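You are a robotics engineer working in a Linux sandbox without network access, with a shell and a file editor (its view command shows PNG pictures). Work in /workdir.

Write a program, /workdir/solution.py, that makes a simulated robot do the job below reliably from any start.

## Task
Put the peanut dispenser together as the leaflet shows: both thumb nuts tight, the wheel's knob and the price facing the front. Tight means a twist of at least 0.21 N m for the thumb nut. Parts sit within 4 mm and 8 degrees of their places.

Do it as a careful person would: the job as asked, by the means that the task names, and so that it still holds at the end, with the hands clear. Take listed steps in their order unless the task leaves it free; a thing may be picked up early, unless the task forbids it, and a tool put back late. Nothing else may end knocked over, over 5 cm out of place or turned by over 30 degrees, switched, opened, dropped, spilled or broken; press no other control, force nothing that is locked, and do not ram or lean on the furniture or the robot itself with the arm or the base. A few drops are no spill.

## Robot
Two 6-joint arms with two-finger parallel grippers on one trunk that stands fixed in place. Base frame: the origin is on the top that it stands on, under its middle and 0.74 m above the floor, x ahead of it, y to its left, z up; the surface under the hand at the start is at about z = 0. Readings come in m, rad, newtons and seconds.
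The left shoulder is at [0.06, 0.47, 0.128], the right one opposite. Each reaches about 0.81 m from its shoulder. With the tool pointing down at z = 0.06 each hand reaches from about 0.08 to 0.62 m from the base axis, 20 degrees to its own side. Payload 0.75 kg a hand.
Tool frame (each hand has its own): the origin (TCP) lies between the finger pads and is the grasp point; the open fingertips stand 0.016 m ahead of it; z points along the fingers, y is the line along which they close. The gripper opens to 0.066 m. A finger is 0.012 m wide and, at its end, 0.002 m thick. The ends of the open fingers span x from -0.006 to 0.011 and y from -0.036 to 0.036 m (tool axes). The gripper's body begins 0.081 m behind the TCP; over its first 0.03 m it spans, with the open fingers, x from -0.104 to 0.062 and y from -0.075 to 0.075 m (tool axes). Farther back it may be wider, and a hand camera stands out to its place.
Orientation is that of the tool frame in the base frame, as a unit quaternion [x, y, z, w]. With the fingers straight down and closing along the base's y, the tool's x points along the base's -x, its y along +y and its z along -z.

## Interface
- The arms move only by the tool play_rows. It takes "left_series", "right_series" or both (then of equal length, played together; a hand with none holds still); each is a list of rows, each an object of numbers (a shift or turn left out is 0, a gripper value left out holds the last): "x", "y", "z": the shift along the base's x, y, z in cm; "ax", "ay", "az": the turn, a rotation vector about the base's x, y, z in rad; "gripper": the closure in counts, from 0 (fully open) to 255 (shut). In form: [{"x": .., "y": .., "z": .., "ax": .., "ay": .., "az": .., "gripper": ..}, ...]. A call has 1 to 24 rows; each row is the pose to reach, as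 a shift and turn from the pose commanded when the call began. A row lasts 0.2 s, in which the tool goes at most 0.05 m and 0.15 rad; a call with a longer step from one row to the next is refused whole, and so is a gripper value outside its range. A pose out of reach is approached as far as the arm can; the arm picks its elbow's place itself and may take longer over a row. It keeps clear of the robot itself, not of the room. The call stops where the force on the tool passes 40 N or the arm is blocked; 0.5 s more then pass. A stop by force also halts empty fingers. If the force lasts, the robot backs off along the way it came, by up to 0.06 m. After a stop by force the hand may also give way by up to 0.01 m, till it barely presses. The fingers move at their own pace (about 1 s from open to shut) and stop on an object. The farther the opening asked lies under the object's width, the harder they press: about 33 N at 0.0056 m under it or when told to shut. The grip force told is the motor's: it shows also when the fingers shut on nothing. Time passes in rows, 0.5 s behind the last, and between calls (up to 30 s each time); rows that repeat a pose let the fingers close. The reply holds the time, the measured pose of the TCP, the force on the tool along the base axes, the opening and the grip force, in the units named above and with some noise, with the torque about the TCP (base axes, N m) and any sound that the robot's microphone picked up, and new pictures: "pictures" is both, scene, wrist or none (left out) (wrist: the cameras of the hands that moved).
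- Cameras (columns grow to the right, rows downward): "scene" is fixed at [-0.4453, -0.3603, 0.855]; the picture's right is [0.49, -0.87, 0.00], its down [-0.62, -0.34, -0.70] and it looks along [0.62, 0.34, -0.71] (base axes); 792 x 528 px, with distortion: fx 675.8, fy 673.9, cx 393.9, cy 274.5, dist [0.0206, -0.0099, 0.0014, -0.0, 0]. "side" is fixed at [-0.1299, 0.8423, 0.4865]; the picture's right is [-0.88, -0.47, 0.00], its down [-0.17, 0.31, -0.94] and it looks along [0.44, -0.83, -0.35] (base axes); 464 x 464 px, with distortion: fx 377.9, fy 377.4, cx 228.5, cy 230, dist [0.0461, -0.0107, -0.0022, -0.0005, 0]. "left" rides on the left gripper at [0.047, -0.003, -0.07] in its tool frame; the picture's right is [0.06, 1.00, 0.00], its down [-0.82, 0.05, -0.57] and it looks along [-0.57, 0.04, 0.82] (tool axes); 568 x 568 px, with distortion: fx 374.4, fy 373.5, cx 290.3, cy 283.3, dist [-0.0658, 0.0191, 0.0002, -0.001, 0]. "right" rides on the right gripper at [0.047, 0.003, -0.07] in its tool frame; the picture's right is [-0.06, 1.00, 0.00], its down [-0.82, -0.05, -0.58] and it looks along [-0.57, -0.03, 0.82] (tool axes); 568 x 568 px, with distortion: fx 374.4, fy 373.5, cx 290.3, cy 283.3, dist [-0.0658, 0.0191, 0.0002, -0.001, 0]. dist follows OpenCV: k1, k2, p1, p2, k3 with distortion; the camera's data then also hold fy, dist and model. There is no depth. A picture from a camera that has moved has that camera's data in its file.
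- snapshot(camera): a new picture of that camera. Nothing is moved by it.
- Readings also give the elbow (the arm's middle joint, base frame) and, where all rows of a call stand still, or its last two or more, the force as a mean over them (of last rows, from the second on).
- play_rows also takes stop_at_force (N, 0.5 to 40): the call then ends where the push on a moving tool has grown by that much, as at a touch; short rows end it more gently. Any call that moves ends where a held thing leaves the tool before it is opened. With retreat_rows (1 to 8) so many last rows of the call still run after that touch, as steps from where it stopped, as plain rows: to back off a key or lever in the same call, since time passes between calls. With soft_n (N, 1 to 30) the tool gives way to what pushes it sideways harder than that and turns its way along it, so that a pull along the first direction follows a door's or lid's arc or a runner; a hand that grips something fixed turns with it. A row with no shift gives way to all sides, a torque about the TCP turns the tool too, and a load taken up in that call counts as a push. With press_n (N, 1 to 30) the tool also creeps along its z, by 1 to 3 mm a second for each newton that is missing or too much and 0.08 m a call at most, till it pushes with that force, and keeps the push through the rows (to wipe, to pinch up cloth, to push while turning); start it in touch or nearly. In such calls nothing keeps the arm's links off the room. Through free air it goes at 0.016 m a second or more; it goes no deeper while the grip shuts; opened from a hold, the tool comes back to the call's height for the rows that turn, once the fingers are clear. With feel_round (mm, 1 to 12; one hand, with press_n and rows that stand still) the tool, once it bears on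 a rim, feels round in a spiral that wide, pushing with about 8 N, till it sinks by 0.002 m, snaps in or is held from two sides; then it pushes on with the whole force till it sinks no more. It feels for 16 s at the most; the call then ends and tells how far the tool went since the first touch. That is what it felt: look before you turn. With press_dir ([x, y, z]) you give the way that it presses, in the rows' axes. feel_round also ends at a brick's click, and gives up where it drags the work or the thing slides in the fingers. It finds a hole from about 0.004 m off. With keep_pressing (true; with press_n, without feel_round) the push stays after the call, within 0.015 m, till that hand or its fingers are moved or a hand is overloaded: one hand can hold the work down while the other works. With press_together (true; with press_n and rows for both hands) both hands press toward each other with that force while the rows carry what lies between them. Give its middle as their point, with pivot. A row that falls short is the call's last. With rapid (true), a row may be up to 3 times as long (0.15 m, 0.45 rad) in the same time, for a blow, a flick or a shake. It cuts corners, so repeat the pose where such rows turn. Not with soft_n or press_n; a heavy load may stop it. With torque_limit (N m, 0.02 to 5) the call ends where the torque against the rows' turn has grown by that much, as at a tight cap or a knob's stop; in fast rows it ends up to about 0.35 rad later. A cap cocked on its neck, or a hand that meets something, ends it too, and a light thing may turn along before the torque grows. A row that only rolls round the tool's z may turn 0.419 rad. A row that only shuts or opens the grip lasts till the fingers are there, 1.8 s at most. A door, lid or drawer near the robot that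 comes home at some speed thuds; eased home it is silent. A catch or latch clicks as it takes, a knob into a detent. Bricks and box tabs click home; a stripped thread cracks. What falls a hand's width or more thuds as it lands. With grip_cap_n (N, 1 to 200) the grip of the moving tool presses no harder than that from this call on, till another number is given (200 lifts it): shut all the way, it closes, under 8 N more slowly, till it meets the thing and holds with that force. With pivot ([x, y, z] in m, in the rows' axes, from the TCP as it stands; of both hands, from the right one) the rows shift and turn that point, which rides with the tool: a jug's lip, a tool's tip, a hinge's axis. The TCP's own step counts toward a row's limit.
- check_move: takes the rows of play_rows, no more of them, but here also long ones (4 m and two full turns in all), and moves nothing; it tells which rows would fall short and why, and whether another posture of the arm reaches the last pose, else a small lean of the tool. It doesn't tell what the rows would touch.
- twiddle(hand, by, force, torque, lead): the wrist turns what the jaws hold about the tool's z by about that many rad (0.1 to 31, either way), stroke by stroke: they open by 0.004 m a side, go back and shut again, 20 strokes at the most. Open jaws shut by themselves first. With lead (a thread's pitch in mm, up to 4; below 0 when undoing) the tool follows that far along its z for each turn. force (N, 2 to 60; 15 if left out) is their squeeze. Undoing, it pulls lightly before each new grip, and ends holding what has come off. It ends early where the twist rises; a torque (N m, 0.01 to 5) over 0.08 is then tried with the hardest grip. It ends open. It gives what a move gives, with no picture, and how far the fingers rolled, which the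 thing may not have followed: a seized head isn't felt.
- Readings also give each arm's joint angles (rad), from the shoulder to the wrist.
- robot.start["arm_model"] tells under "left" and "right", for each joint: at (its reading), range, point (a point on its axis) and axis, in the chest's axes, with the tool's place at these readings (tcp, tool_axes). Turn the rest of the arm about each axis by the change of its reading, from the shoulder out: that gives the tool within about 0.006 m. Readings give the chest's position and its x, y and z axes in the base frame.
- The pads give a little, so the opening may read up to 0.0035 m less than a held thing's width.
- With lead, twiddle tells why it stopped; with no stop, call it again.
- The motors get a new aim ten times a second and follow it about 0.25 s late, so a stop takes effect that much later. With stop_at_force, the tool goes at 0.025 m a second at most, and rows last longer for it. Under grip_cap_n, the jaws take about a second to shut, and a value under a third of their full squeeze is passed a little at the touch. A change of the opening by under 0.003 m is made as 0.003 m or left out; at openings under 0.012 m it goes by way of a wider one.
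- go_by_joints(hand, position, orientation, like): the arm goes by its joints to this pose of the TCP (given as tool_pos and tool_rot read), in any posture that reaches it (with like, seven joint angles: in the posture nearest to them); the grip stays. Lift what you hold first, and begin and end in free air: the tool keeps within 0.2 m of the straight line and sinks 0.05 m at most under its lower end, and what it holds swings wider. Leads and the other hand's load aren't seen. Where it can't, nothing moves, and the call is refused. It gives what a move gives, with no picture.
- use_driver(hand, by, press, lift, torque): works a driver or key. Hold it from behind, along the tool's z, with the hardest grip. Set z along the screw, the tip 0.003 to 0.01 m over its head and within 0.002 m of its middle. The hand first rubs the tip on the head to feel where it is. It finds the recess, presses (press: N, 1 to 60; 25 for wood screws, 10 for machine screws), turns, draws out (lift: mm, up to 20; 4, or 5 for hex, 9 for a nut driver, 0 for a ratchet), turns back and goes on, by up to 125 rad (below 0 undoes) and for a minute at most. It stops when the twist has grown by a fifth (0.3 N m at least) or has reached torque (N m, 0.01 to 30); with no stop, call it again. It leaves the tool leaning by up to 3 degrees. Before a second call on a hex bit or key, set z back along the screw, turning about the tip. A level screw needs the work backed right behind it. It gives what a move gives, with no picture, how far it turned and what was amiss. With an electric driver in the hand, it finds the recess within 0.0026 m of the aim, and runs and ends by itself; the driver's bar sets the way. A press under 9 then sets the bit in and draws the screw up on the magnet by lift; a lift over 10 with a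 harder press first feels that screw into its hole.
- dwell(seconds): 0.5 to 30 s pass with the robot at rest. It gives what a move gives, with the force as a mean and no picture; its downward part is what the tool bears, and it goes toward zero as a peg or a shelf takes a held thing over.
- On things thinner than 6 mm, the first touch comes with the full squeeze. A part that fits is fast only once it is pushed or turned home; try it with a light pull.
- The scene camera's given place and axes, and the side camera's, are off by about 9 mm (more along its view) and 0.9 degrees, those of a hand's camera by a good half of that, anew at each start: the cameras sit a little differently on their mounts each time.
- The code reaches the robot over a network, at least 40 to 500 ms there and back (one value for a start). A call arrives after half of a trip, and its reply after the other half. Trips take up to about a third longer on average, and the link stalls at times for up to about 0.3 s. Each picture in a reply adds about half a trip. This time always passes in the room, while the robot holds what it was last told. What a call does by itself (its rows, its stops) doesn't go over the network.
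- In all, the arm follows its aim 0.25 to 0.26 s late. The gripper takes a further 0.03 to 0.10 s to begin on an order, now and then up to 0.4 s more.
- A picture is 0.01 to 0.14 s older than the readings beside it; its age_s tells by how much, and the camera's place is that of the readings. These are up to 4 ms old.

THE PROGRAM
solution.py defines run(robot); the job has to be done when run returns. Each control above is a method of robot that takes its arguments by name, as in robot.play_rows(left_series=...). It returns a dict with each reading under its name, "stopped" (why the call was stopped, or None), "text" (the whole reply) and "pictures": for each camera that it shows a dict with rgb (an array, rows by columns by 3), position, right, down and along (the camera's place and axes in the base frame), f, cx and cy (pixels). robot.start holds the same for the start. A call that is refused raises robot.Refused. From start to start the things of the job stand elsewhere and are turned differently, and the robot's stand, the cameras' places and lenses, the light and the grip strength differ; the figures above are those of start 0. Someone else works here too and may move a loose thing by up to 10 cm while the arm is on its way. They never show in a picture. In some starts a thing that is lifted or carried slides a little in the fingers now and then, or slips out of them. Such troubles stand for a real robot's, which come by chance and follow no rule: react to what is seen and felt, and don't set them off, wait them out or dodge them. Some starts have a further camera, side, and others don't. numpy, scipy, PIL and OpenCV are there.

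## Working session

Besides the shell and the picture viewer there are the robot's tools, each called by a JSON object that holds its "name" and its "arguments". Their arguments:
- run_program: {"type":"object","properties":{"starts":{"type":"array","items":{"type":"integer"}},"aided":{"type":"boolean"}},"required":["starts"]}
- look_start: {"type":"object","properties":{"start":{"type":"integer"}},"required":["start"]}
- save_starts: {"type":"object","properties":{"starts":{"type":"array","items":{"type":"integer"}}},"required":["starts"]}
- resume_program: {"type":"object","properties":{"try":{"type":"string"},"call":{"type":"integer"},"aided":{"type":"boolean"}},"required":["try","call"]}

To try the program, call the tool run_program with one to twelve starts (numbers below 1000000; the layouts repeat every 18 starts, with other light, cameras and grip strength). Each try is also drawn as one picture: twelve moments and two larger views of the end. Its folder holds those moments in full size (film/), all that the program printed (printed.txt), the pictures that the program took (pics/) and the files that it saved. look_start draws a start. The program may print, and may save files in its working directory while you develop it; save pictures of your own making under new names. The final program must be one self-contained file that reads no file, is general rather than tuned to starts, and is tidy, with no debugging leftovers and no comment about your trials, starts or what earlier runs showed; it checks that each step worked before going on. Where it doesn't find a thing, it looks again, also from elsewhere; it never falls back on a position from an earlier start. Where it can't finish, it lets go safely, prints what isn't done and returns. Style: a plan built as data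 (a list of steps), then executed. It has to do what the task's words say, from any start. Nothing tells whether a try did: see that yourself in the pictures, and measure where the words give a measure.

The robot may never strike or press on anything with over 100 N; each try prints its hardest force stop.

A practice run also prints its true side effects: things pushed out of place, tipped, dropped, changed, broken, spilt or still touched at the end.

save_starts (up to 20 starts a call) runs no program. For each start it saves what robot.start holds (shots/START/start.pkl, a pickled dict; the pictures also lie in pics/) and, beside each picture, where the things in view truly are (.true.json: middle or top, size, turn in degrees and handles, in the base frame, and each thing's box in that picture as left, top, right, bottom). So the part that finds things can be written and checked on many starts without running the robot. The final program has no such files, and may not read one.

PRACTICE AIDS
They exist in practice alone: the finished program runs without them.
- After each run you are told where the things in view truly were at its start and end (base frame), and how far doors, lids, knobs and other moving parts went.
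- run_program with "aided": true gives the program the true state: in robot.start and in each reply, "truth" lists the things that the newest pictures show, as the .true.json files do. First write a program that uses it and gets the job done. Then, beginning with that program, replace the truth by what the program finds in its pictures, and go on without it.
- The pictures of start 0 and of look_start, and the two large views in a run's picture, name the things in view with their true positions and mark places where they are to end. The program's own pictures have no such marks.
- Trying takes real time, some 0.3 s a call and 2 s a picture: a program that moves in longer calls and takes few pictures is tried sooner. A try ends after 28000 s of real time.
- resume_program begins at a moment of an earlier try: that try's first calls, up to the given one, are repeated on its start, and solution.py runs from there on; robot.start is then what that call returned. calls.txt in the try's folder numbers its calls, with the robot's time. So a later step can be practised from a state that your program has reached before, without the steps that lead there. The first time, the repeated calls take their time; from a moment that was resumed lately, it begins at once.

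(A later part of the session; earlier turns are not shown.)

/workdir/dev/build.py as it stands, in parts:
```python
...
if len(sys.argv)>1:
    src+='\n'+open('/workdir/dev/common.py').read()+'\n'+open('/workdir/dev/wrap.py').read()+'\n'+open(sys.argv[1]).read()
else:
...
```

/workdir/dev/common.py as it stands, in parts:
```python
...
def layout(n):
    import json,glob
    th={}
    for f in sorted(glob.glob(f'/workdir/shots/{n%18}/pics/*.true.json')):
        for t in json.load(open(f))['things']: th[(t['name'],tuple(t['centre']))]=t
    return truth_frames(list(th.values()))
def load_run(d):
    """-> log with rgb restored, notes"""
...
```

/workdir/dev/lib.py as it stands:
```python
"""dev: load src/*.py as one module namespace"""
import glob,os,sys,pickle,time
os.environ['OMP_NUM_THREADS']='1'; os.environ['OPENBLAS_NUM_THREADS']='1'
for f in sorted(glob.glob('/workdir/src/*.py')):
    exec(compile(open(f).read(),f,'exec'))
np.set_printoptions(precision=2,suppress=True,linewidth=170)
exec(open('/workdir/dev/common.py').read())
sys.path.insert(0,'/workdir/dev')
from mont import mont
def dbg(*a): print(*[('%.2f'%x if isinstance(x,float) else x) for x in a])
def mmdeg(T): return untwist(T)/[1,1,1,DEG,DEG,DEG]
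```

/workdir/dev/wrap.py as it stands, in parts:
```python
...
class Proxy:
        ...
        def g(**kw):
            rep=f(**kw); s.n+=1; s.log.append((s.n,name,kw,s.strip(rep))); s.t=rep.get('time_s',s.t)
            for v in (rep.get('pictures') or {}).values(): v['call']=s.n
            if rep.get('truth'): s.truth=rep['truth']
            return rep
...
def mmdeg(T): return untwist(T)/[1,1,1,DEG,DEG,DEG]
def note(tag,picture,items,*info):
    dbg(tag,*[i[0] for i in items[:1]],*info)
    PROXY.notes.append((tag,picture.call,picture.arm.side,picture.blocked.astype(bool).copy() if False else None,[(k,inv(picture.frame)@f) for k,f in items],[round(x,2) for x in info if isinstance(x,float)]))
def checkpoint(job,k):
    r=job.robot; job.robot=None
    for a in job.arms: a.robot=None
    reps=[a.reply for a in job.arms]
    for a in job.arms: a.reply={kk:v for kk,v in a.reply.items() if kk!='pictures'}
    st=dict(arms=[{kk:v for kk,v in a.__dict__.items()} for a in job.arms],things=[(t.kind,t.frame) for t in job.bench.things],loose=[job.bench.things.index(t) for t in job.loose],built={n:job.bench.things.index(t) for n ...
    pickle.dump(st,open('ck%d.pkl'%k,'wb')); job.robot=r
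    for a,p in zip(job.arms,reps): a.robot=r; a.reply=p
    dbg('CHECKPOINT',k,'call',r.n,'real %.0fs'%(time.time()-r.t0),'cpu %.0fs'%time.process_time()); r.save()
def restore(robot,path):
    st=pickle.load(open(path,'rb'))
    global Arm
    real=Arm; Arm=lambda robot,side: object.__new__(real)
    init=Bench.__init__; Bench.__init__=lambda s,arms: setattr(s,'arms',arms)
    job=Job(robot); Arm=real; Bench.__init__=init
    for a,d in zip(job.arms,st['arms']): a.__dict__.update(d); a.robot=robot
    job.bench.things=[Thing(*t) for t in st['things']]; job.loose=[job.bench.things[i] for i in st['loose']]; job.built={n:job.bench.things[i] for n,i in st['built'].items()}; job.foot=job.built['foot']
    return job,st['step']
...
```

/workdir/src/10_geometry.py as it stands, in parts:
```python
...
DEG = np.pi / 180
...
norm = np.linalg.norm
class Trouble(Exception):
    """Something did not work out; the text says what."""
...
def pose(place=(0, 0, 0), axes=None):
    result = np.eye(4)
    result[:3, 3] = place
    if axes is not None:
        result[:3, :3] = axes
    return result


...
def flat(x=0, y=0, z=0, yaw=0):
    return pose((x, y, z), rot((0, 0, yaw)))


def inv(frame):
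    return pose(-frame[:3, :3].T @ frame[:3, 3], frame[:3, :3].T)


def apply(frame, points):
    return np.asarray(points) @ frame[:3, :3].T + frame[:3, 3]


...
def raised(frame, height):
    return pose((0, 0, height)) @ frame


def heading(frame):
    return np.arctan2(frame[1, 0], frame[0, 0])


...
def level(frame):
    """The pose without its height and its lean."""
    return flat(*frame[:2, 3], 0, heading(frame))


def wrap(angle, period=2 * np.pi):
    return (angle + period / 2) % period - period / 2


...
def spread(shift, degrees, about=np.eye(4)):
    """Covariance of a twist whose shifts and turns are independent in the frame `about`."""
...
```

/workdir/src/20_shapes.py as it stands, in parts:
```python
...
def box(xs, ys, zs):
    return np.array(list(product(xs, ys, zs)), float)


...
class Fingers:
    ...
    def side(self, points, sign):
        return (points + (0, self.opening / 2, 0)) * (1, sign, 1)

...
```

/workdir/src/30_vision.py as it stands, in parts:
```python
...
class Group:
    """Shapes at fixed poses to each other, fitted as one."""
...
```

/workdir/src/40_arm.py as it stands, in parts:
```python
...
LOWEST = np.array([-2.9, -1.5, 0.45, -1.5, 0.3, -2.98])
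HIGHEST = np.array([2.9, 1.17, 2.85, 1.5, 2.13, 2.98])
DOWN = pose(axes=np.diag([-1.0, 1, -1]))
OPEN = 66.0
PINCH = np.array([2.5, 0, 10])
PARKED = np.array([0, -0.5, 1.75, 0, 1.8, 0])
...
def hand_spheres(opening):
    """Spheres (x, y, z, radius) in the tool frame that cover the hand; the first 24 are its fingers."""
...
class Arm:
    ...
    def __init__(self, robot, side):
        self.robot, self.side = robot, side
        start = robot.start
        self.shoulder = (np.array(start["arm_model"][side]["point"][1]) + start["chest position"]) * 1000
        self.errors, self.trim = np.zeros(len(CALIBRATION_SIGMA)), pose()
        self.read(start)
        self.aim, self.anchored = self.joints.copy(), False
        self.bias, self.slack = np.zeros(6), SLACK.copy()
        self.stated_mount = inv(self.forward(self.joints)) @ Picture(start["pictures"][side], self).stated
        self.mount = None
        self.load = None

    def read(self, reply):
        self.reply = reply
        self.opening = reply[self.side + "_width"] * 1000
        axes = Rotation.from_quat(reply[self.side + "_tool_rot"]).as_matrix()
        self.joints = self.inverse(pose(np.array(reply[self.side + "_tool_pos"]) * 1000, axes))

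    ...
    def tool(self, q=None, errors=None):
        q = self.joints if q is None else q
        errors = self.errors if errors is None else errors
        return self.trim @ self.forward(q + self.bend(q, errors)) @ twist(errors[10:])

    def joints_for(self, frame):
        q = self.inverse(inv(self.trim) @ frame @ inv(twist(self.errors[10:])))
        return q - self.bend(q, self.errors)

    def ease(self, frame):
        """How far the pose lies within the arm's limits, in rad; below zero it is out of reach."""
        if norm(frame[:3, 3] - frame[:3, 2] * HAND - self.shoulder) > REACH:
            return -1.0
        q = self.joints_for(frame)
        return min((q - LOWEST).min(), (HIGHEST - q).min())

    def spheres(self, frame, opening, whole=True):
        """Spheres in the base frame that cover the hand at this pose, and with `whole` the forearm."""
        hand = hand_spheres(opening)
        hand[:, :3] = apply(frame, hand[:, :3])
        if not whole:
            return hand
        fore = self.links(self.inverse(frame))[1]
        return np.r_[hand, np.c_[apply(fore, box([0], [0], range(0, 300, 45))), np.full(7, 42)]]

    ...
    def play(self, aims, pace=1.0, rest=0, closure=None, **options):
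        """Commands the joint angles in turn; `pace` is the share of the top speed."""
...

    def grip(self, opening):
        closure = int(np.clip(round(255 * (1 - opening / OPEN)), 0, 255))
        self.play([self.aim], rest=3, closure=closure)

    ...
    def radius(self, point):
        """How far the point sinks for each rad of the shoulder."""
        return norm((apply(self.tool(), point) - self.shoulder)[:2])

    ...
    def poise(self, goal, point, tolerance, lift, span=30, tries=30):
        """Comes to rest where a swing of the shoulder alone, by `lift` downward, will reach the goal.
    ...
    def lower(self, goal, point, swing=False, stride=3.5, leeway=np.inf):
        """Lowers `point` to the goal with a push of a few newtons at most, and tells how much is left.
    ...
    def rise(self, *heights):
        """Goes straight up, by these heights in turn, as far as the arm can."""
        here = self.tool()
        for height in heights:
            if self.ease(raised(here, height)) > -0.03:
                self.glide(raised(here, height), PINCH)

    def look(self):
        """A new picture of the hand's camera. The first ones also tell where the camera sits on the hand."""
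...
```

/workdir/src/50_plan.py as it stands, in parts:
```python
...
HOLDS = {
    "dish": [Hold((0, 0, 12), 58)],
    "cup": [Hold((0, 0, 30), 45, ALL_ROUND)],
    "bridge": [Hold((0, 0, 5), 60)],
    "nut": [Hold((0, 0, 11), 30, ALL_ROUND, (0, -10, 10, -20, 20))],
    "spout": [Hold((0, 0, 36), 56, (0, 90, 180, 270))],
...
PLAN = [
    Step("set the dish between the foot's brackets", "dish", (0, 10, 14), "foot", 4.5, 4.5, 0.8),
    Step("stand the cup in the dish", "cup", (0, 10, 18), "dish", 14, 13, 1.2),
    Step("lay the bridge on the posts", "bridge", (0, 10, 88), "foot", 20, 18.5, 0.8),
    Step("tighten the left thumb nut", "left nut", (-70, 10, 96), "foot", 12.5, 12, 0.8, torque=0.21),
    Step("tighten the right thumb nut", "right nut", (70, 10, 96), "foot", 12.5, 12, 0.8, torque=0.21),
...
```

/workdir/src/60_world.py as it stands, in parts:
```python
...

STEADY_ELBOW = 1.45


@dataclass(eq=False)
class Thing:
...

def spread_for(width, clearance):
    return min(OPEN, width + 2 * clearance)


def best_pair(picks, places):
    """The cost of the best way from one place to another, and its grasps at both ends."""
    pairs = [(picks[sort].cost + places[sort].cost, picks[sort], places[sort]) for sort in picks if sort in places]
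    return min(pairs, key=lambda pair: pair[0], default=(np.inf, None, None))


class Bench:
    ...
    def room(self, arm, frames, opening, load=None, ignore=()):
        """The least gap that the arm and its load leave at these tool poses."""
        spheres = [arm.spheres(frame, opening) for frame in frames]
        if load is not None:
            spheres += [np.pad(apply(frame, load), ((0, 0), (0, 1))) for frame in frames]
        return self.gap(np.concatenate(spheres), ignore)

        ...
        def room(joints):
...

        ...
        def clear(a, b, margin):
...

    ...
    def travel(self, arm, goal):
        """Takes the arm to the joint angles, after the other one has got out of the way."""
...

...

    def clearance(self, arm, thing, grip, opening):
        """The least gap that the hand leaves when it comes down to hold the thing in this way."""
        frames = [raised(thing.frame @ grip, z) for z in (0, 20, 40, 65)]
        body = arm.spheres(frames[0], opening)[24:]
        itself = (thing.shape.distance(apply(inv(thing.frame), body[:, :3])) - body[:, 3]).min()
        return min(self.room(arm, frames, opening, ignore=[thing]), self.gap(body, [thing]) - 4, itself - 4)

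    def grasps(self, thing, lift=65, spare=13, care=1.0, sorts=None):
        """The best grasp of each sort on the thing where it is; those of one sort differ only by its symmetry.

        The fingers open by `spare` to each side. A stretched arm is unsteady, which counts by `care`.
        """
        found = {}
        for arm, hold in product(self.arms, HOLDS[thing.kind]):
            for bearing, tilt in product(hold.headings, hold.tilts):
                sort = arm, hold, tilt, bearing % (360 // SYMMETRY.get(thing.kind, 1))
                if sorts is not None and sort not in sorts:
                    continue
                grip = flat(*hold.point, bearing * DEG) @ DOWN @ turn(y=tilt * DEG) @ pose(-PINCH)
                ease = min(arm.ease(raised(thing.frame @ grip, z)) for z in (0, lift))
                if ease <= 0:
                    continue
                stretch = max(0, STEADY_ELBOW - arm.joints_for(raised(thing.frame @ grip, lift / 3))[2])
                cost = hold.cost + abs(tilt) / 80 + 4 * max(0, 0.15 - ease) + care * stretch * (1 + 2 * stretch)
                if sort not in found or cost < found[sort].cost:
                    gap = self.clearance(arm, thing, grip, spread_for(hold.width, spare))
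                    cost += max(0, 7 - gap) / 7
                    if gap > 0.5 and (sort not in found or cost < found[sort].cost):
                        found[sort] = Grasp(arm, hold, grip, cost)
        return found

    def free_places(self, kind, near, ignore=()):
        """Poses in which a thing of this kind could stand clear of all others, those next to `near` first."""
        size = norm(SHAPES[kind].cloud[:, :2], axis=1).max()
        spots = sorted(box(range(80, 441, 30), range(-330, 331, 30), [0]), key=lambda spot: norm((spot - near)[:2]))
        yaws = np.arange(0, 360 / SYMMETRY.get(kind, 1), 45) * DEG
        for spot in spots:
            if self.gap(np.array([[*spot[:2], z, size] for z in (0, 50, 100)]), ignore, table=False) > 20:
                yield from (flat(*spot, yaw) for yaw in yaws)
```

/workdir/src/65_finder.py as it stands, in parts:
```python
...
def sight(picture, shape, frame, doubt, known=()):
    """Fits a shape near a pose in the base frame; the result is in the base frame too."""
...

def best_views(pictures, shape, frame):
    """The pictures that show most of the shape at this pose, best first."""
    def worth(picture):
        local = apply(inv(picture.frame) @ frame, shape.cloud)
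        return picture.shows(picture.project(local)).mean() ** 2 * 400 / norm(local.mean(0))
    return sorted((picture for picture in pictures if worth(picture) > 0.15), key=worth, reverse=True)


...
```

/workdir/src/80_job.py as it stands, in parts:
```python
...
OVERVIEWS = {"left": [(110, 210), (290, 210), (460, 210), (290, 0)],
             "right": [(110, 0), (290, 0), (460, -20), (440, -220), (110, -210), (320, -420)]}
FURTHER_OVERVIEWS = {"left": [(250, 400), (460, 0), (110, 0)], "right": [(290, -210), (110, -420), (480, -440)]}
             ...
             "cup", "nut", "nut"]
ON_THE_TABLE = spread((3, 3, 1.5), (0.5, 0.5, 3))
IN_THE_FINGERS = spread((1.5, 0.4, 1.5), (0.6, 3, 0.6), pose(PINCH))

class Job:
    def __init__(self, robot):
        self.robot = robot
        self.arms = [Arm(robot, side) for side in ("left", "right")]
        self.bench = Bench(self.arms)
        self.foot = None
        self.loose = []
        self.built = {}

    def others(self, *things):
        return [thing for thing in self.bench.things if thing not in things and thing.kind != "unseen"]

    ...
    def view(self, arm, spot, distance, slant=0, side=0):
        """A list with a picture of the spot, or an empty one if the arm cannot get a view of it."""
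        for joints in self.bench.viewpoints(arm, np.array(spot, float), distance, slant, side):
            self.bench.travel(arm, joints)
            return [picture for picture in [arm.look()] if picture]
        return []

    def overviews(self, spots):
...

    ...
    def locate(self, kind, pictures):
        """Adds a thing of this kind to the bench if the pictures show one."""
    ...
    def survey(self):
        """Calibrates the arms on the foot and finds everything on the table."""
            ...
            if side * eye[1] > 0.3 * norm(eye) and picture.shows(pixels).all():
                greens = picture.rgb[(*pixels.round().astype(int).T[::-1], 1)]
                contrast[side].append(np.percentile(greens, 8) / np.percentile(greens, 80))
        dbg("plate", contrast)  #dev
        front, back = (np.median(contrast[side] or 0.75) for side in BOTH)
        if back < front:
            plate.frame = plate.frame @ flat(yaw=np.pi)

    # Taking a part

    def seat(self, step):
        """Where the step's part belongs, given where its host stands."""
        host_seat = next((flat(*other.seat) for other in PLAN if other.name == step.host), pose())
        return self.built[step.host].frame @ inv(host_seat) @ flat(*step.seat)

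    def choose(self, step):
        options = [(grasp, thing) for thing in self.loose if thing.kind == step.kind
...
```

```bash
cd /workdir && python - <<'E'
p='/workdir/src/60_world.py'; s=open(p).read()
s=s.replace('def clearance(self, arm, thing, grip, opening):','def clearance(self, arm, thing, grip, opening, ignore):')
s=s.replace("return min(self.room(arm, frames, opening, ignore=[thing]), self.gap(body, [thing]) - 4, itself - 4)","return min(self.room(arm, frames, opening, ignore=ignore), self.gap(body, ignore) - 4, itself - 4)")
s=s.replace('def grasps(self, thing, lift=65, spare=13, care=1.0, sorts=None):\n        """The best grasp of each sort on the thing where it is; those of one sort differ only by its symmetry.','def grasps(self, thing, frame, lift=65, spare=TAKING, care=0.4, sorts=None):\n        """The best grasp of each sort on the thing at this pose; those of one sort differ only by its symmetry.')
s=s.replace("ease = min(arm.ease(raised(thing.frame @ grip, z)) for z in (0, lift))","ease = min(arm.ease(raised(frame @ grip, z)) for z in (0, lift))")
s=s.replace("arm.joints_for(raised(thing.frame @ grip, lift / 3))[2])","arm.joints_for(raised(frame @ grip, lift / 3))[2])")
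s=s.replace("gap = self.clearance(arm, thing, grip, spread_for(hold.width, spare))","gap = self.clearance(arm, Thing(thing.kind, frame), grip, hold.width + spare, [thing])")
s=s.replace('''def spread_for(width, clearance):
    return min(OPEN, width + 2 * clearance)


''','')
s=s.replace("The fingers open by `spare` to each side.","The fingers open `spare` wider than the thing.")
s=s.replace("STEADY_ELBOW = 1.45\n","STEADY_ELBOW = 1.45\nTAKING, PARTING = 26, 12\n")
s=s.replace("if self.gap(np.array([[*spot[:2], z, size] for z in (0, 50, 100)]), ignore, table=False) > 20:","if self.gap(np.array([[*spot[:2], z, size] for z in (0, 50, 100)]), ignore, table=False) > 15:")
s=s.rstrip()+'''

    def stopover(self, thing, picks, places):
        """The best free place to put the thing down on its way: the whole cost, the first two grasps, the pose."""
        best, ideal = (np.inf, None, None, None), sum(min(g.cost for g in end.values()) for end in (picks, places))
        sorts = {sort for end in (picks, places) for sort in sorted(end, key=lambda s: end[s].cost)[:12]}
        for frame in islice(self.free_places(thing.kind, (140, 0, 0), [thing]), 240):
            there = self.grasps(thing, frame, sorts=sorts)
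            cost, pick, put = best_pair(picks, there)
            cost += best_pair(there, places)[0]
            if cost < best[0]:
                best = cost, pick, put, frame
            if cost < ideal + 0.8:
                break
        return best


'''
open(p,'w').write(s)

p='/workdir/src/40_arm.py'; s=open(p).read()
s=s.replace("hand = hand_spheres(opening)","hand = hand_spheres(min(opening, OPEN))")
s=s.replace('''    def grip(self, opening):''','''    def relax(self):
        """Takes the push out of all joints."""
        self.play([self.joints + self.bias], rest=1)

    def grip(self, opening):''')
s=s.replace("        self.load = None\n","        self.load = None\n")
open(p,'w').write(s)

p='/workdir/src/65_finder.py'; s=open(p).read()
s=s.replace('''def best_views(''','''def sight_widely(picture, shape, frame, doubts, known=()):
    """Fits within the first doubt; a fit within a later, wider one counts only if it is clearly better."""
    best = sight(picture, shape, frame, doubts[0], known)
    for doubt in doubts[1:]:
        if best.score < 0.7:
            seen = sight(picture, shape, sight(picture, shape, frame, doubt, known).frame, doubts[0], known)
            best = seen if seen.score > best.score + 0.07 else best
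    return best


def best_views(''')
open(p,'w').write(s)

p='/workdir/src/80_job.py'; s=open(p).read()
a=s.index('ON_THE_TABLE'); b=s.index('class Job')
s=s[:a]+'''ON_THE_TABLE = [spread((shift, shift, 1.5), (0.5, 0.5, degrees)) for shift, degrees in ((3, 3), (10, 10))]
IN_THE_FINGERS = [((1.5, 0.4, 1.5), (0.6, 3, 0.6)), ((5, 0.4, 5), (0.6, 10, 0.6))]
SEEN = 0.45
PITCH, ROLL_FRICTION = 1.25, 0.06


class Misses:
    """Where an opening may be, given the offsets from the aim at which a part did not go in."""

    OFFSETS = box(np.linspace(-2.5, 2.5, 21), np.linspace(-2.5, 2.5, 21), [0])

    def __init__(self, play):
        self.play = play
        self.odds = np.exp(-norm(self.OFFSETS, axis=1) / 0.45)

    def chance(self, offset, blur):
        return (0.5 + 0.5 * np.tanh((self.play - abs(self.OFFSETS - offset)[:, :2]) / blur)).prod(1)

    def add(self, offset):
        self.odds *= 1 - 0.85 * self.chance(offset, 0.3)

    def best(self):
        return max(self.OFFSETS, key=lambda offset: self.odds @ self.chance(offset, 0.5))


'''+s[b:]
s=s.replace('''thing.kind != "unseen"]''','''thing.kind not in KEEP_OUTS]''')
s=s.replace('''            return [picture for picture in [arm.look()] if picture]
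''','''            return [arm.look()]
''')
a=s.index('    # Taking a part')
s=s[:a]+'''    # Keeping track

    def seat(self, step):
        """Where the step's part belongs, given where its host stands."""
        host_seat = next((flat(*other.seat) for other in PLAN if other.name == step.host), pose())
        return self.built[step.host].frame @ inv(host_seat) @ flat(*step.seat)

    def track(self, picture, spot, screens=()):
        """Follows the dispenser, which slides easily, and trims the arm to agree with the picture at the spot."""
        foot = self.foot.frame
        group = Group([(thing.shape, inv(foot) @ thing.frame) for thing in self.built.values()])
        doubts = [spread(1.2, 0.3, inv(foot) @ pose(spot)) + spread((shift, shift, 0), (0, 0, degrees))
                  for shift, degrees in ((0, 0), (5, 2), (14, 6))]
        seen = sight_widely(picture, group, foot, doubts, screens)
        change = seen.frame @ inv(foot)
        dbg("   track", seen.score, seen.count, mmdeg(pose(-spot) @ change @ pose(spot)))  #dev
        if seen.score < SEEN:
            raise Trouble("the dispenser is not where it was")
        slide = flat(*apply(change, spot)[:2], 0, heading(change)) @ flat(*-spot[:2])
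        for thing in self.built.values():
            thing.frame = slide @ thing.frame
        picture.arm.trim = slide @ inv(change) @ picture.arm.trim

    def watch(self, arm, thing):
        """Brings a loose thing's pose up to date from where the hand is."""
        picture = arm.look()
        seen = sight_widely(picture, thing.shape, thing.frame, ON_THE_TABLE, self.others(thing))
        note("take", picture, [(thing.kind, seen.frame)], seen.score, mmdeg(inv(thing.frame) @ seen.frame))  #dev
        if seen.score < SEEN:
            self.lose(thing)
            raise Trouble(f"the {thing.kind} is not where it was")
        thing.frame = seen.frame

    def watch_load(self, picture):
        """Brings the held part's pose in the fingers up to date, and gives the part as it is in the room."""
        arm, load = picture.arm, picture.arm.load
        doubts = [spread(*doubt, inv(load.frame) @ pose(PINCH)) for doubt in IN_THE_FINGERS]
        seen = sight_widely(picture, load.shape, arm.tool() @ load.frame, doubts)
        dbg("   in hand", seen.score, seen.count, mmdeg(pose(-PINCH) @ inv(arm.tool()) @ seen.frame @ inv(load.frame) @ pose(PINCH)))  #dev
        if seen.score > SEEN - 0.05:
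            load.frame = inv(arm.tool()) @ seen.frame
        return Thing(load.kind, arm.tool() @ load.frame)

    def lose(self, thing):
        for things in (self.bench.things, self.loose):
            if thing in things:
                things.remove(thing)
        self.last_seen[thing.kind] = thing.frame[:3, 3] * (1, 1, 0)

    def seek(self, kind):
        """Looks for a part that has gone, first round its last place and then all over the table."""
        unseen, spot, pictures = Thing("unseen", flat(z=-150)), self.last_seen.get(kind, np.array([250, 0, 0])), []
        arm = min(self.arms, key=lambda a: norm(a.shoulder - spot))
        self.bench.things.append(unseen)
        try:
            for spots in (None, OVERVIEWS, FURTHER_OVERVIEWS):
                if spots:
                    pictures += self.overviews(spots)
                else:
                    pictures += [view for side in (0, 90, -90) for view in self.view(arm, spot, 380, 5, side)]
                thing = self.locate(kind, pictures)
                if thing:
                    self.loose.append(thing)
                    return thing
        finally:
            self.bench.things.remove(unseen)
        raise Trouble(f"the {kind} is not to be seen")

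    # Taking and leaving

    def fetch(self, step):
        """Takes the step's part so that it can go to its seat, if need be after putting it down on the way."""
        for legs_left in (2, 1, 0):
            options = []
            for thing in [thing for thing in self.loose if thing.kind == step.kind] or [self.seek(step.kind)]:
                picks = self.bench.grasps(thing, thing.frame)
                places = self.bench.grasps(thing, self.seat(step), step.depth + 25, PARTING, care=2)
                cost, pick, place = best_pair(picks, places)
                options.append((cost, thing, pick, place, None))
                if legs_left and picks and places and cost > 1:
                    cost, pick, place, frame = self.bench.stopover(thing, picks, places)
                    options.append((cost + 0.4, thing, pick, place, frame))
            cost, thing, pick, place, stopover = min(options, key=lambda option: option[0])
            if cost == np.inf:
                break
            dbg("FETCH", step.name, pick.arm.side, "tilt", float(np.arcsin(pick.grip[2, 0]) / DEG), [round(o[0], 2) for o in options], None if stopover is None else stopover[:2, 3])  #dev
            self.take(thing, pick)
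            pick.arm.load.frame = pick.arm.load.frame @ pick.grip @ inv(place.grip)
            if stopover is None:
                return pick.arm
            self.set_down(pick.arm, stopover)
        raise Trouble(f"no arm can take the {step.kind} to its place")

    def take(self, thing, grasp):
        arm = grasp.arm
        self.bench.travel(arm, arm.joints_for(raised(thing.frame @ grasp.grip, 65)))
        self.watch(arm, thing)
        arm.grip(grasp.hold.width + TAKING)
        above = thing.top - apply(thing.frame @ grasp.grip, PINCH)[2] + 9
        arm.poise(raised(thing.frame @ grasp.grip, above), PINCH, 0.8, 3, tries=8)
        self.watch(arm, thing)
        goal = thing.frame @ grasp.grip
        arm.poise(raised(goal, above), PINCH, 0.8, 3, tries=8)
        if arm.lower(raised(goal, 4), PINCH, stride=6) > 3:
            raise Trouble(f"the fingers do not get round the {thing.kind}")
        arm.poise(goal, PINCH, 0.6, 3, tries=6)
        arm.lower(goal, PINCH, swing=True)
        offset = (inv(arm.tool()) @ goal)[:3, 3] * (1, 0, 1)
        arm.grip(0)
        dbg("gripped", arm.opening, arm.reply[arm.side + "_grip_force"], offset)  #dev
        if abs(arm.opening + 1.5 - grasp.hold.width) > 4:
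            raise Trouble(f"the fingers missed the {thing.kind}")
        self.lose(thing)
        arm.load, arm.hold = Thing(thing.kind, pose(offset) @ inv(grasp.grip)), grasp.hold
        arm.rise(12, 45)

    def release(self, arm):
        """Opens the fingers, draws the hand off and gives the part that it has left."""
        arm.relax()
        thing = Thing(arm.load.kind, arm.tool() @ arm.load.frame)
        arm.grip(arm.hold.width + PARTING)
        arm.load = None
        self.bench.things.append(thing)
        self.loose.append(thing)
        arm.rise(10, 25, 65)
        arm.grip(OPEN)
        return thing

    def set_down(self, arm, frame):
        self.bench.travel(arm, arm.joints_for(raised(frame @ inv(arm.load.frame), 35)))
        self.watch_load(arm.look())
        goal, point = frame @ inv(arm.load.frame), arm.load.frame[:3, 3]
        arm.poise(raised(goal, 6), point, 2, 3, tries=4)
        arm.lower(raised(goal, -3), point)
        thing = self.release(arm)
        thing.frame = level(thing.frame)
        self.watch(arm, thing)

    def clear_hands(self):
        """After a mishap: puts down what is still held, notes what has slipped out, and lifts the hands clear."""
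        for arm in self.arms:
            if arm.load and arm.opening < arm.hold.width - 4.5:
                self.lose(Thing(arm.load.kind, arm.tool() @ arm.load.frame))
                arm.load = None
            if abs(arm.aim - PARKED).max() > 0.05:
                arm.relax()
                if not arm.load:
                    arm.grip(OPEN)
                arm.rise(12, 30, 50)
            if arm.load:
                load = apply(arm.load.frame, arm.load.shape.cloud[arm.load.shape.cloud[:, 2] > 6])
                for frame in self.bench.free_places(arm.load.kind, arm.tool()[:3, 3]):
                    tools = [raised(frame @ inv(arm.load.frame), z) for z in (0, 35, 65)]
                    if min(map(arm.ease, tools)) > 0.05 and self.bench.room(arm, tools, OPEN, load) > 0.5:
                        self.set_down(arm, frame)
                        break

    # Putting in

    def aim(self, arm, step):
        """Looks at the held part and the dispenser. Gives the seat, and the part as it is in the room."""
        picture = arm.look()
        self.track(picture, self.seat(step)[:3, 3] + (0, 0, step.snug), [self.watch_load(picture)])
        carried, host = Thing(step.kind, arm.tool() @ arm.load.frame), self.built[step.host]
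        if host is not self.foot:
            seen = sight(picture, host.shape, host.frame, spread((0.5, 0.5, 0.1), (0.05, 0.05, 0.4)),
                         self.others(host) + [carried])
            dbg("   host", seen.score, seen.count, mmdeg(inv(host.frame) @ seen.frame))  #dev
            if seen.score > 0.55 and seen.count > 80:
                host.frame = host.frame @ level(inv(host.frame) @ seen.frame)
        note("aim", picture, [(carried.kind, carried.frame)] + [(t.kind, t.frame) for t in self.built.values()], mmdeg(inv(self.seat(step)) @ carried.frame))  #dev
        return self.seat(step), carried

    def insert(self, step, arm):
        def goal(height, offset=(0, 0, 0)):
            return seat @ pose(offset) @ flat(z=height) @ inv(arm.load.frame)

        seat, span, misses = self.seat(step), max(20, arm.load.shape.high[0]), Misses(step.play)
        self.bench.travel(arm, arm.joints_for(goal(step.depth + 25)))
        for height in [step.depth + 2] + [step.depth] * (step.snug < step.depth - 2):
            seat, point = self.aim(arm, step)[0], arm.load.frame[:3, 3]
            if self.bench.clearance(arm, Thing(step.kind, seat), inv(arm.load.frame), arm.opening, []) < -1.5:
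                raise Trouble(f"the {step.kind} has shifted too far in the fingers")
            arm.poise(goal(height), point, 0.8, 4, span, tries=8)
        arm.lower(goal(step.snug + 5), point)
        for _ in range(16):
            seat, point, offset = self.aim(arm, step)[0], arm.load.frame[:3, 3], misses.best()
            arm.poise(goal(step.snug, offset), point, step.play / 2, 3, span, tries=14)
            left = arm.lower(goal(step.snug - 3.5, offset), point, swing=True, leeway=step.play + 0.8)
            reached = apply(inv(seat) @ arm.tool(), point)
            dbg("ATTEMPT", step.name, offset[:2], reached, left, "q2", arm.joints[2])  #dev
            if left < 1.5:
                arm.lower(goal(6 if step.torque else -0.5, offset), point)
                seat, carried = self.aim(arm, step)
                if misfit(carried, seat)[1] < max(2, step.snug - 2.5):
                    return self.inspect(step, arm, self.release(arm))
            misses.add(reached)
        raise Trouble(f"the {step.kind} does not go in")

    def inspect(self, step, arm, thing):
        """Counts the part as built in if the camera shows it in its seat."""
        picture = arm.look()
        self.track(picture, self.seat(step)[:3, 3], [thing])
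        seat = self.seat(step)
        doubts = [spread((1, 1, 7 if step.torque else 1.5), 1.5), spread(5, 6)]
        seen = sight_widely(picture, thing.shape, raised(seat, 7 * bool(step.torque)), doubts, self.others(thing))
        thing.frame = seen.frame
        aside, high = misfit(thing, seat)
        note("placed", picture, [(thing.kind, seen.frame)], seen.score, aside, high, mmdeg(inv(seat) @ seen.frame))  #dev
        if seen.score < SEEN - 0.05:
            self.lose(thing)
            raise Trouble(f"the {step.kind} is not in its seat")
        if aside > step.play + 2 or high > (step.snug - 1.5 if step.torque else 2.5):
            raise Trouble(f"the {step.kind} does not sit right")
        thing.frame = raised(seat @ level(inv(seat) @ seen.frame), high * bool(step.torque))
        self.loose.remove(thing)
        self.built[step.name] = thing

    # Screwing

    def tighten(self, step):
        """Screws the nut down, a turn at a time, till the wrist's motor tells that it is tight."""
        nut, point, roll = self.built[step.name], np.array([0, 0, 10.0]), np.eye(6)[5]

        def over(arm, height):
            q = arm.joints_for(flat(*nut.frame[:3, 3] + (0, 0, 10 + height)) @ DOWN @ pose(-point))
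            return np.r_[q[:5], LOWEST[5] + 0.05]

        arm = max(self.arms, key=lambda a: over(a, 0)[2])
        self.bench.travel(arm, over(arm, 30))
        arm.grip(HOLDS["nut"][0].width + PARTING)
        for stroke in range(22):
            gap = self.watch_nut(arm, step)
            arm.poise(arm.tool(over(arm, 0)), point, 0.6, 0, 5, tries=8)
            if stroke == 0:
                continue
            arm.grip(0)
            if arm.opening < 24:
                raise Trouble("the fingers missed the nut")
            twist_ = self.stroke(arm, point)
            dbg("STROKE", gap, twist_, arm.opening, arm.joints[5], apply(arm.tool(), point) - nut.frame[:3, 3], "q2", arm.joints[2])  #dev
            arm.relax()
            arm.grip(HOLDS["nut"][0].width + PARTING)
            if twist_ > step.torque + 0.03 and gap < PITCH + 1:
                nut.frame = raised(nut.frame, -gap)
                return arm.rise(10, 25, 65), arm.grip(OPEN)
            arm.rise(3)
            arm.play([np.r_[arm.aim[:5], LOWEST[5] + 0.05]], rest=1)
        raise Trouble("the nut does not get tight")

    def watch_nut(self, arm, step):
        """Brings the nut's pose up to date, and tells how far it is over its seat."""
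        picture, nut = arm.look(), self.built[step.name]
        self.track(picture, nut.frame[:3, 3])
        seen = sight_widely(picture, nut.shape, nut.frame, [spread(1, 0.3), spread(4, 0.3)], self.others(nut))
        note("stroke", picture, [("nut", seen.frame)] + [(t.kind, t.frame) for t in self.built.values() if t is not nut], seen.score, seen.frame[:3, 3] - self.seat(step)[:3, 3])  #dev
        if seen.score < SEEN - 0.05:
            self.lose(self.built.pop(step.name))
            raise Trouble("the nut has come off its stud")
        nut.frame = flat(*seen.frame[:3, 3])
        return nut.frame[2, 3] - self.seat(step)[2, 3]

    @staticmethod
    def stroke(arm, point):
        """Rolls the gripped nut on, pressing it down lightly. Gives the twist reached, if it met a stop."""
        roll, sink = np.eye(6)[5], np.eye(6)[1] / arm.radius(point)
        arm.play([arm.joints + arm.bias + sink * (1.5 + arm.slack[1] * arm.radius(point))])
        try:
            for end in (-0.2, HIGHEST[5] - 0.5):
                arm.play([arm.aim + roll * (end - arm.aim[5]) + sink * PITCH / 2], torque_limit=0.15)
            return 0.0
        except Stop as stop:
            if "torque" not in str(stop):
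                raise
        arm.play([arm.joints + arm.bias + roll * 0.02])
        twists = [0.0]
        while len(twists) < 11 and np.mean(twists[-2:]) < 0.33:
            arm.play([arm.aim + roll * 0.04], rest=2)
            twists.append(abs(arm.reply[arm.side + "_ft_torque"][2]) - ROLL_FRICTION)
        dbg("   twists", np.array(twists))  #dev
        return max(np.convolve(twists, [0.5, 0.5]))

    # The steps

    def do(self, step):
        for _ in range(6):
            try:
                self.clear_hands() if self.troubled else None
                self.troubled = False
                if step.name not in self.built:
                    self.insert(step, self.fetch(step))
                if step.torque:
                    self.tighten(step)
                return
            except Trouble as trouble:
                self.troubled = trouble
                print(f"While trying to {step.text}: {trouble}.")
                dbg("TROUBLE", trouble)  #dev
        raise self.troubled


def run(robot):
    job = Job(robot)
    job.survey()
    for step in PLAN:
        job.do(step)
'''
s=s.replace("        self.built = {}\n","        self.built = {}\n        self.last_seen = {}\n        self.troubled = None\n",1)
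s=s.replace("SEEN = 0.45\n",'SEEN = 0.45\nKEEP_OUTS = ("unseen", "arm\'s berth")\n')
open(p,'w').write(s)

p='/workdir/src/60_world.py'; s=open(p).read()
s=s.replace('''def best_pair(''','''def misfit(thing, seat):
    """How far the thing's middle is beside its place in the seat, and how far any of it is too high."""
    local, shape = inv(seat) @ thing.frame, thing.shape
    return norm((apply(local, shape.middle) - shape.middle)[:2]), (apply(local, shape.cloud) - shape.cloud)[:, 2].max()


def best_pair(''')
open(p,'w').write(s)
p='/workdir/src/40_arm.py'; s=open(p).read()
s=s.replace("        self.load = None\n","        self.load = self.hold = None\n")
open(p,'w').write(s)
p='/workdir/dev/wrap.py'; s=open(p).read()
s=s.replace("a.__dict__.update(d); a.robot=robot","a.trim=pose(); a.hold=None; a.__dict__.update(d); a.robot=robot")
s=s.replace("arms=[{kk:v for kk,v in a.__dict__.items()}","arms=[{kk:v for kk,v in a.__dict__.items() if kk!='hold'}")
open(p,'w').write(s)
E
cat > dev/t3.py <<'E'
exec(open('/workdir/dev/lib.py').read())
log,notes=load_run('runs/012_start2')
class R: pass
robot=R(); robot.start=log[0][3]
def dbg(*a): pass
for n in (map(int,sys.argv[1:]) if len(sys.argv)>1 else range(18)):
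    t0=time.time(); job=Job(robot); L=layout(n); L.setdefault('foot',flat(280,-80,0,-np.pi/2))
    for k,f in L.items():
        t=Thing(k.split()[0],f); job.bench.things.append(t)
        if t.kind in HOLDS: job.loose.append(t)
        if k=='foot': job.foot=job.built['foot']=t
    out=[]
    for step in PLAN:
        def take(thing,g): job.lose(thing); g.arm.load=Thing(thing.kind,inv(g.grip)); out.append('%s:%s%d'%(step.name[:2] if step.kind=='nut' else step.name[:3],g.arm.side[0],round(np.arcsin(g.grip[2,0])/DEG)))
        def set_down(arm,f): t=Thing(arm.load.kind,f); arm.load=None; job.bench.things.append(t); job.loose.append(t); out[-1]+='>'
        job.take=take; job.set_down=set_down; job.seek=lambda k:(_ for _ in ()).throw(Trouble('unseen'))
        try:
            arm=job.fetch(step); out[-1]+='/%.2f'%arm.joints_for(raised(job.seat(step)@inv(arm.load.frame),step.snug))[2]; arm.load=None
        except Trouble as e: out.append('!!'+step.name+str(e)[:6])
        t=Thing(step.kind,job.seat(step)); job.bench.things.append(t); job.built[step.name]=t
    print(n,'%.0fs'%(time.time()-t0),' '.join(out),flush=True)
E
(python dev/t3.py 0 1 2 3 4 5 6 7 8 > /tmp/a.txt 2>&1 & python dev/t3.py 9 10 11 12 13 14 15 16 17 > /tmp/b.txt 2>&1; wait); cat /tmp/a.txt /tmp/b.txt
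```

```text
0 3s dis:r10/1.74 cup:r0/1.55 bri:l40/1.43 le:r20/1.47 ri:r0/1.71 spo:r10/1.61 hou:r0/1.36 whe:r20/1.59 hop:r20/1.39 lid:r40/1.60 pla:l30/1.76
1 2s dis:l0> dis:r10/1.39 cup:r-10/1.35 bri:l30/1.34 le:l20/1.45 ri:r0/1.37 spo:r20/1.43 hou:r40/1.42 whe:r10> whe:r-20/1.26 hop:r40/1.41 lid:r40/1.33 pla:l30/1.85
2 8s dis:l0> dis:r10/1.74 cup:r0/1.55 bri:l40/1.43 le:r20/1.47 ri:r0/1.71 spo:r0/1.46 hou:r30/1.85 whe:r-10/1.50 hop:r20/1.39 lid:r30/1.44 pla:l30/1.76
3 3s dis:r10/1.74 cup:r0/1.55 bri:l-40/1.41 le:r20/1.47 ri:r0/1.71 spo:r0/1.46 hou:r10/1.46 whe:r-10/1.50 hop:r20/1.39 lid:r-30/1.48 pla:l30/1.76
4 4s dis:l0> dis:r10/1.74 cup:r0/1.55 bri:l40/1.43 le:r20/1.47 ri:r0/1.71 spo:r0/1.46 hou:r20/1.55 whe:r-20/1.58 hop:r20/1.39 lid:r30/1.44 pla:l30/1.76
5 2s dis:l0> dis:r10/1.39 cup:r30/1.48 bri:l30/1.34 le:l20/1.45 ri:r0/1.37 spo:r20/1.43 hou:r40/1.42 whe:r-20/1.26 hop:r40/1.41 lid:r10> lid:r-40/1.39 pla:l30/1.85
6 9s dis:l0> dis:r10/1.74 cup:r0/1.55 bri:l40/1.43 le:r20/1.47 ri:r0/1.71 spo:r0/1.46 hou:r0/1.36 whe:r-10/1.50 hop:r20/1.39 lid:r30/1.44 pla:l30/1.76
7 2s dis:r10/1.39 cup:r-10/1.35 bri:l30/1.34 le:l20/1.45 ri:r0/1.37 spo:r20/1.43 hou:r-20/1.18 whe:r30/1.37 hop:r40/1.41 lid:r40/1.29 pla:l30/1.85
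8 4s dis:l10/1.23 cup:l20/1.39 bri:l-30/1.46 le:l10/1.43 ri:r0/1.52 spo:r-20/1.55 hou:r30/1.41 whe:r20/1.36 hop:r30/1.38 lid:r40/1.44 pla:l30/1.96
9 2s dis:l0> dis:r10/1.39 cup:r30/1.48 bri:l30/1.34 le:l20/1.45 ri:l0> ri:r0/1.37 spo:r20/1.43 hou:r-30/1.30 whe:r30/1.37 hop:r40/1.41 lid:r40/1.33 pla:l30/1.85
10 2s dis:l0> dis:r10/1.39 cup:r20/1.52 bri:l30/1.34 le:l20/1.45 ri:r0/1.37 spo:r-20/1.41 hou:r40/1.42 whe:r30/1.37 hop:r40/1.41 lid:r-40/1.39 pla:l30/1.85
11 38s dis:l0> dis:r10/1.60 cup:l0> cup:r0/1.40 bri:l40/1.28 le:r20/1.32 ri:r0/1.57 spo:r0/1.31 hou:r20/1.45 whe:r-30/1.60 hop:r30/1.41 lid:r-30/1.36 pla:l30/1.66
12 5s dis:l0> dis:r10/1.74 cup:r0/1.55 bri:l40/1.43 le:r20/1.47 ri:r0/1.71 spo:r0/1.46 hou:r0/1.36 whe:r-10/1.50 hop:r20/1.39 lid:r30/1.43 pla:l30/1.76
13 22s dis:l10/1.56 cup:l0/1.36 bri:l10/1.43 le:l0/1.52 ri:l20/1.28 spo:r0> spo:l10/1.43 hou:r0> hou:l-20/1.39 whe:r0> whe:l-10/1.36 hop:r0> hop:l-30/1.35 lid:r0> lid:l40/1.49 pla:l30/2.17
14 4s dis:l0> dis:r10/1.74 cup:r0/1.55 bri:l40/1.43 le:r20/1.47 ri:r0/1.71 spo:r0/1.46 hou:r20/1.71 !!wheelno arm hop:r20/1.39 lid:r30/1.43 pla:l30/1.76
15 2s dis:l0> dis:r10/1.39 cup:r10/1.35 bri:l30/1.34 le:l20/1.45 ri:r0/1.37 spo:r20/1.43 hou:r40/1.42 whe:r-10> whe:r30/1.37 hop:r40/1.41 lid:r-40/1.39 pla:l30/1.85
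16 3s dis:r10/1.74 cup:r0/1.55 bri:l40/1.43 le:r20/1.47 ri:r0/1.71 spo:r0/1.46 hou:r10/1.46 whe:r-10/1.50 hop:r20/1.39 lid:r-30/1.48 pla:l30/1.76
17 3s dis:l0> dis:r10/1.74 cup:r0/1.55 bri:l40/1.43 le:r20/1.47 ri:r0/1.71 spo:r0/1.46 hou:r0/1.36 whe:r-10/1.50 hop:r20/1.39 lid:r30/1.44 pla:l30/1.76
```

```bash
cd /workdir && ls && wc -l src/* && cat dev/w_main.py && cat dev/wrap.py
```

```text
dev
pics
runs
shots
solution.py
src
start0
v
  105 src/10_geometry.py
  221 src/20_shapes.py
  165 src/30_vision.py
  257 src/40_arm.py
   63 src/50_plan.py
  183 src/60_world.py
  128 src/65_finder.py
   52 src/70_calibration.py
  446 src/80_job.py
 1620 total
RESUME=None; LAST=11
def run(robot):
    global PROXY
    robot=PROXY=Proxy(robot)
    try:
        if RESUME: job,first=restore(robot,RESUME)
        else: job=Job(robot); job.survey(); first=0
        for k in range(first,LAST):
            checkpoint(job,k); job.do(PLAN[k])
        checkpoint(job,LAST)
        for a in job.arms: job.bench.go(a,PARKED)
    except Exception as e:
        import traceback; dbg(traceback.format_exc()); print('FAILED',repr(e))
    finally: robot.save()
import pickle,time
np.set_printoptions(precision=2,suppress=True,linewidth=170)
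class Proxy:
    """logs every call"""
    def __init__(s,r): s.r=r; s.start=r.start; s.n=0; s.log=[(0,'start',{},s.strip(r.start))]; s.notes=[]; s.moves=[]; s.t0=time.time(); s.t=0; s.truth=r.start.get('truth')
    def strip(s,rep):
        rep=dict(rep); rep['pictures']={k:{a:b for a,b in v.items() if a!='rgb'} for k,v in (rep.get('pictures') or {}).items()}; return rep
    def __getattr__(s,name):
        f=getattr(s.r,name)
        if not callable(f): return f
        def g(**kw):
            rep=f(**kw); s.n+=1; s.log.append((s.n,name,kw,s.strip(rep))); s.t=rep.get('time_s',s.t)
            for v in (rep.get('pictures') or {}).values(): v['call']=s.n
            if rep.get('truth'): s.truth=rep['truth']
            return rep
        return g
    def save(s): pickle.dump((s.log,s.notes),open('log.pkl','wb')); pickle.dump(s.moves,open('moves.pkl','wb'))
PROXY=None
def dbg(*a):
    line='[%d %.0fs] '%(PROXY.n,PROXY.t)+' '.join(('%.2f'%x if isinstance(x,float) else str(x)) for x in a)
    open('dbg.txt','a').write(line+'\n')
def mmdeg(T): return untwist(T)/[1,1,1,DEG,DEG,DEG]
def note(tag,picture,items,*info):
    dbg(tag,*[i[0] for i in items[:1]],*info)
    PROXY.notes.append((tag,picture.call,picture.arm.side,picture.blocked.astype(bool).copy() if False else None,[(k,inv(picture.frame)@f) for k,f in items],[round(x,2) for x in info if isinstance(x,float)]))
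def checkpoint(job,k):
    r=job.robot; job.robot=None
    for a in job.arms: a.robot=None
    reps=[a.reply for a in job.arms]
    for a in job.arms: a.reply={kk:v for kk,v in a.reply.items() if kk!='pictures'}
    st=dict(arms=[{kk:v for kk,v in a.__dict__.items() if kk!='hold'} for a in job.arms],things=[(t.kind,t.frame) for t in job.bench.things],loose=[job.bench.things.index(t) for t in job.loose],built={n:job.bench.things.index(t) for n,t in job.built.items()},step=k)
    pickle.dump(st,open('ck%d.pkl'%k,'wb')); job.robot=r
    for a,p in zip(job.arms,reps): a.robot=r; a.reply=p
    dbg('CHECKPOINT',k,'call',r.n,'real %.0fs'%(time.time()-r.t0),'cpu %.0fs'%time.process_time()); r.save()
def restore(robot,path):
    st=pickle.load(open(path,'rb'))
    global Arm
    real=Arm; Arm=lambda robot,side: object.__new__(real)
    init=Bench.__init__; Bench.__init__=lambda s,arms: setattr(s,'arms',arms)
    job=Job(robot); Arm=real; Bench.__init__=init
    for a,d in zip(job.arms,st['arms']): a.trim=pose(); a.hold=None; a.__dict__.update(d); a.robot=robot
    job.bench.things=[Thing(*t) for t in st['things']]; job.loose=[job.bench.things[i] for i in st['loose']]; job.built={n:job.bench.things[i] for n,i in st['built'].items()}; job.foot=job.built['foot']
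    return job,st['step']
def record(arm,before,batch): PROXY.moves.append((PROXY.n,arm.side,before,arm.aim.copy(),np.array(batch),arm.joints,arm.load.kind if arm.load else None,arm.reply[arm.side+'_contact_force']))
```

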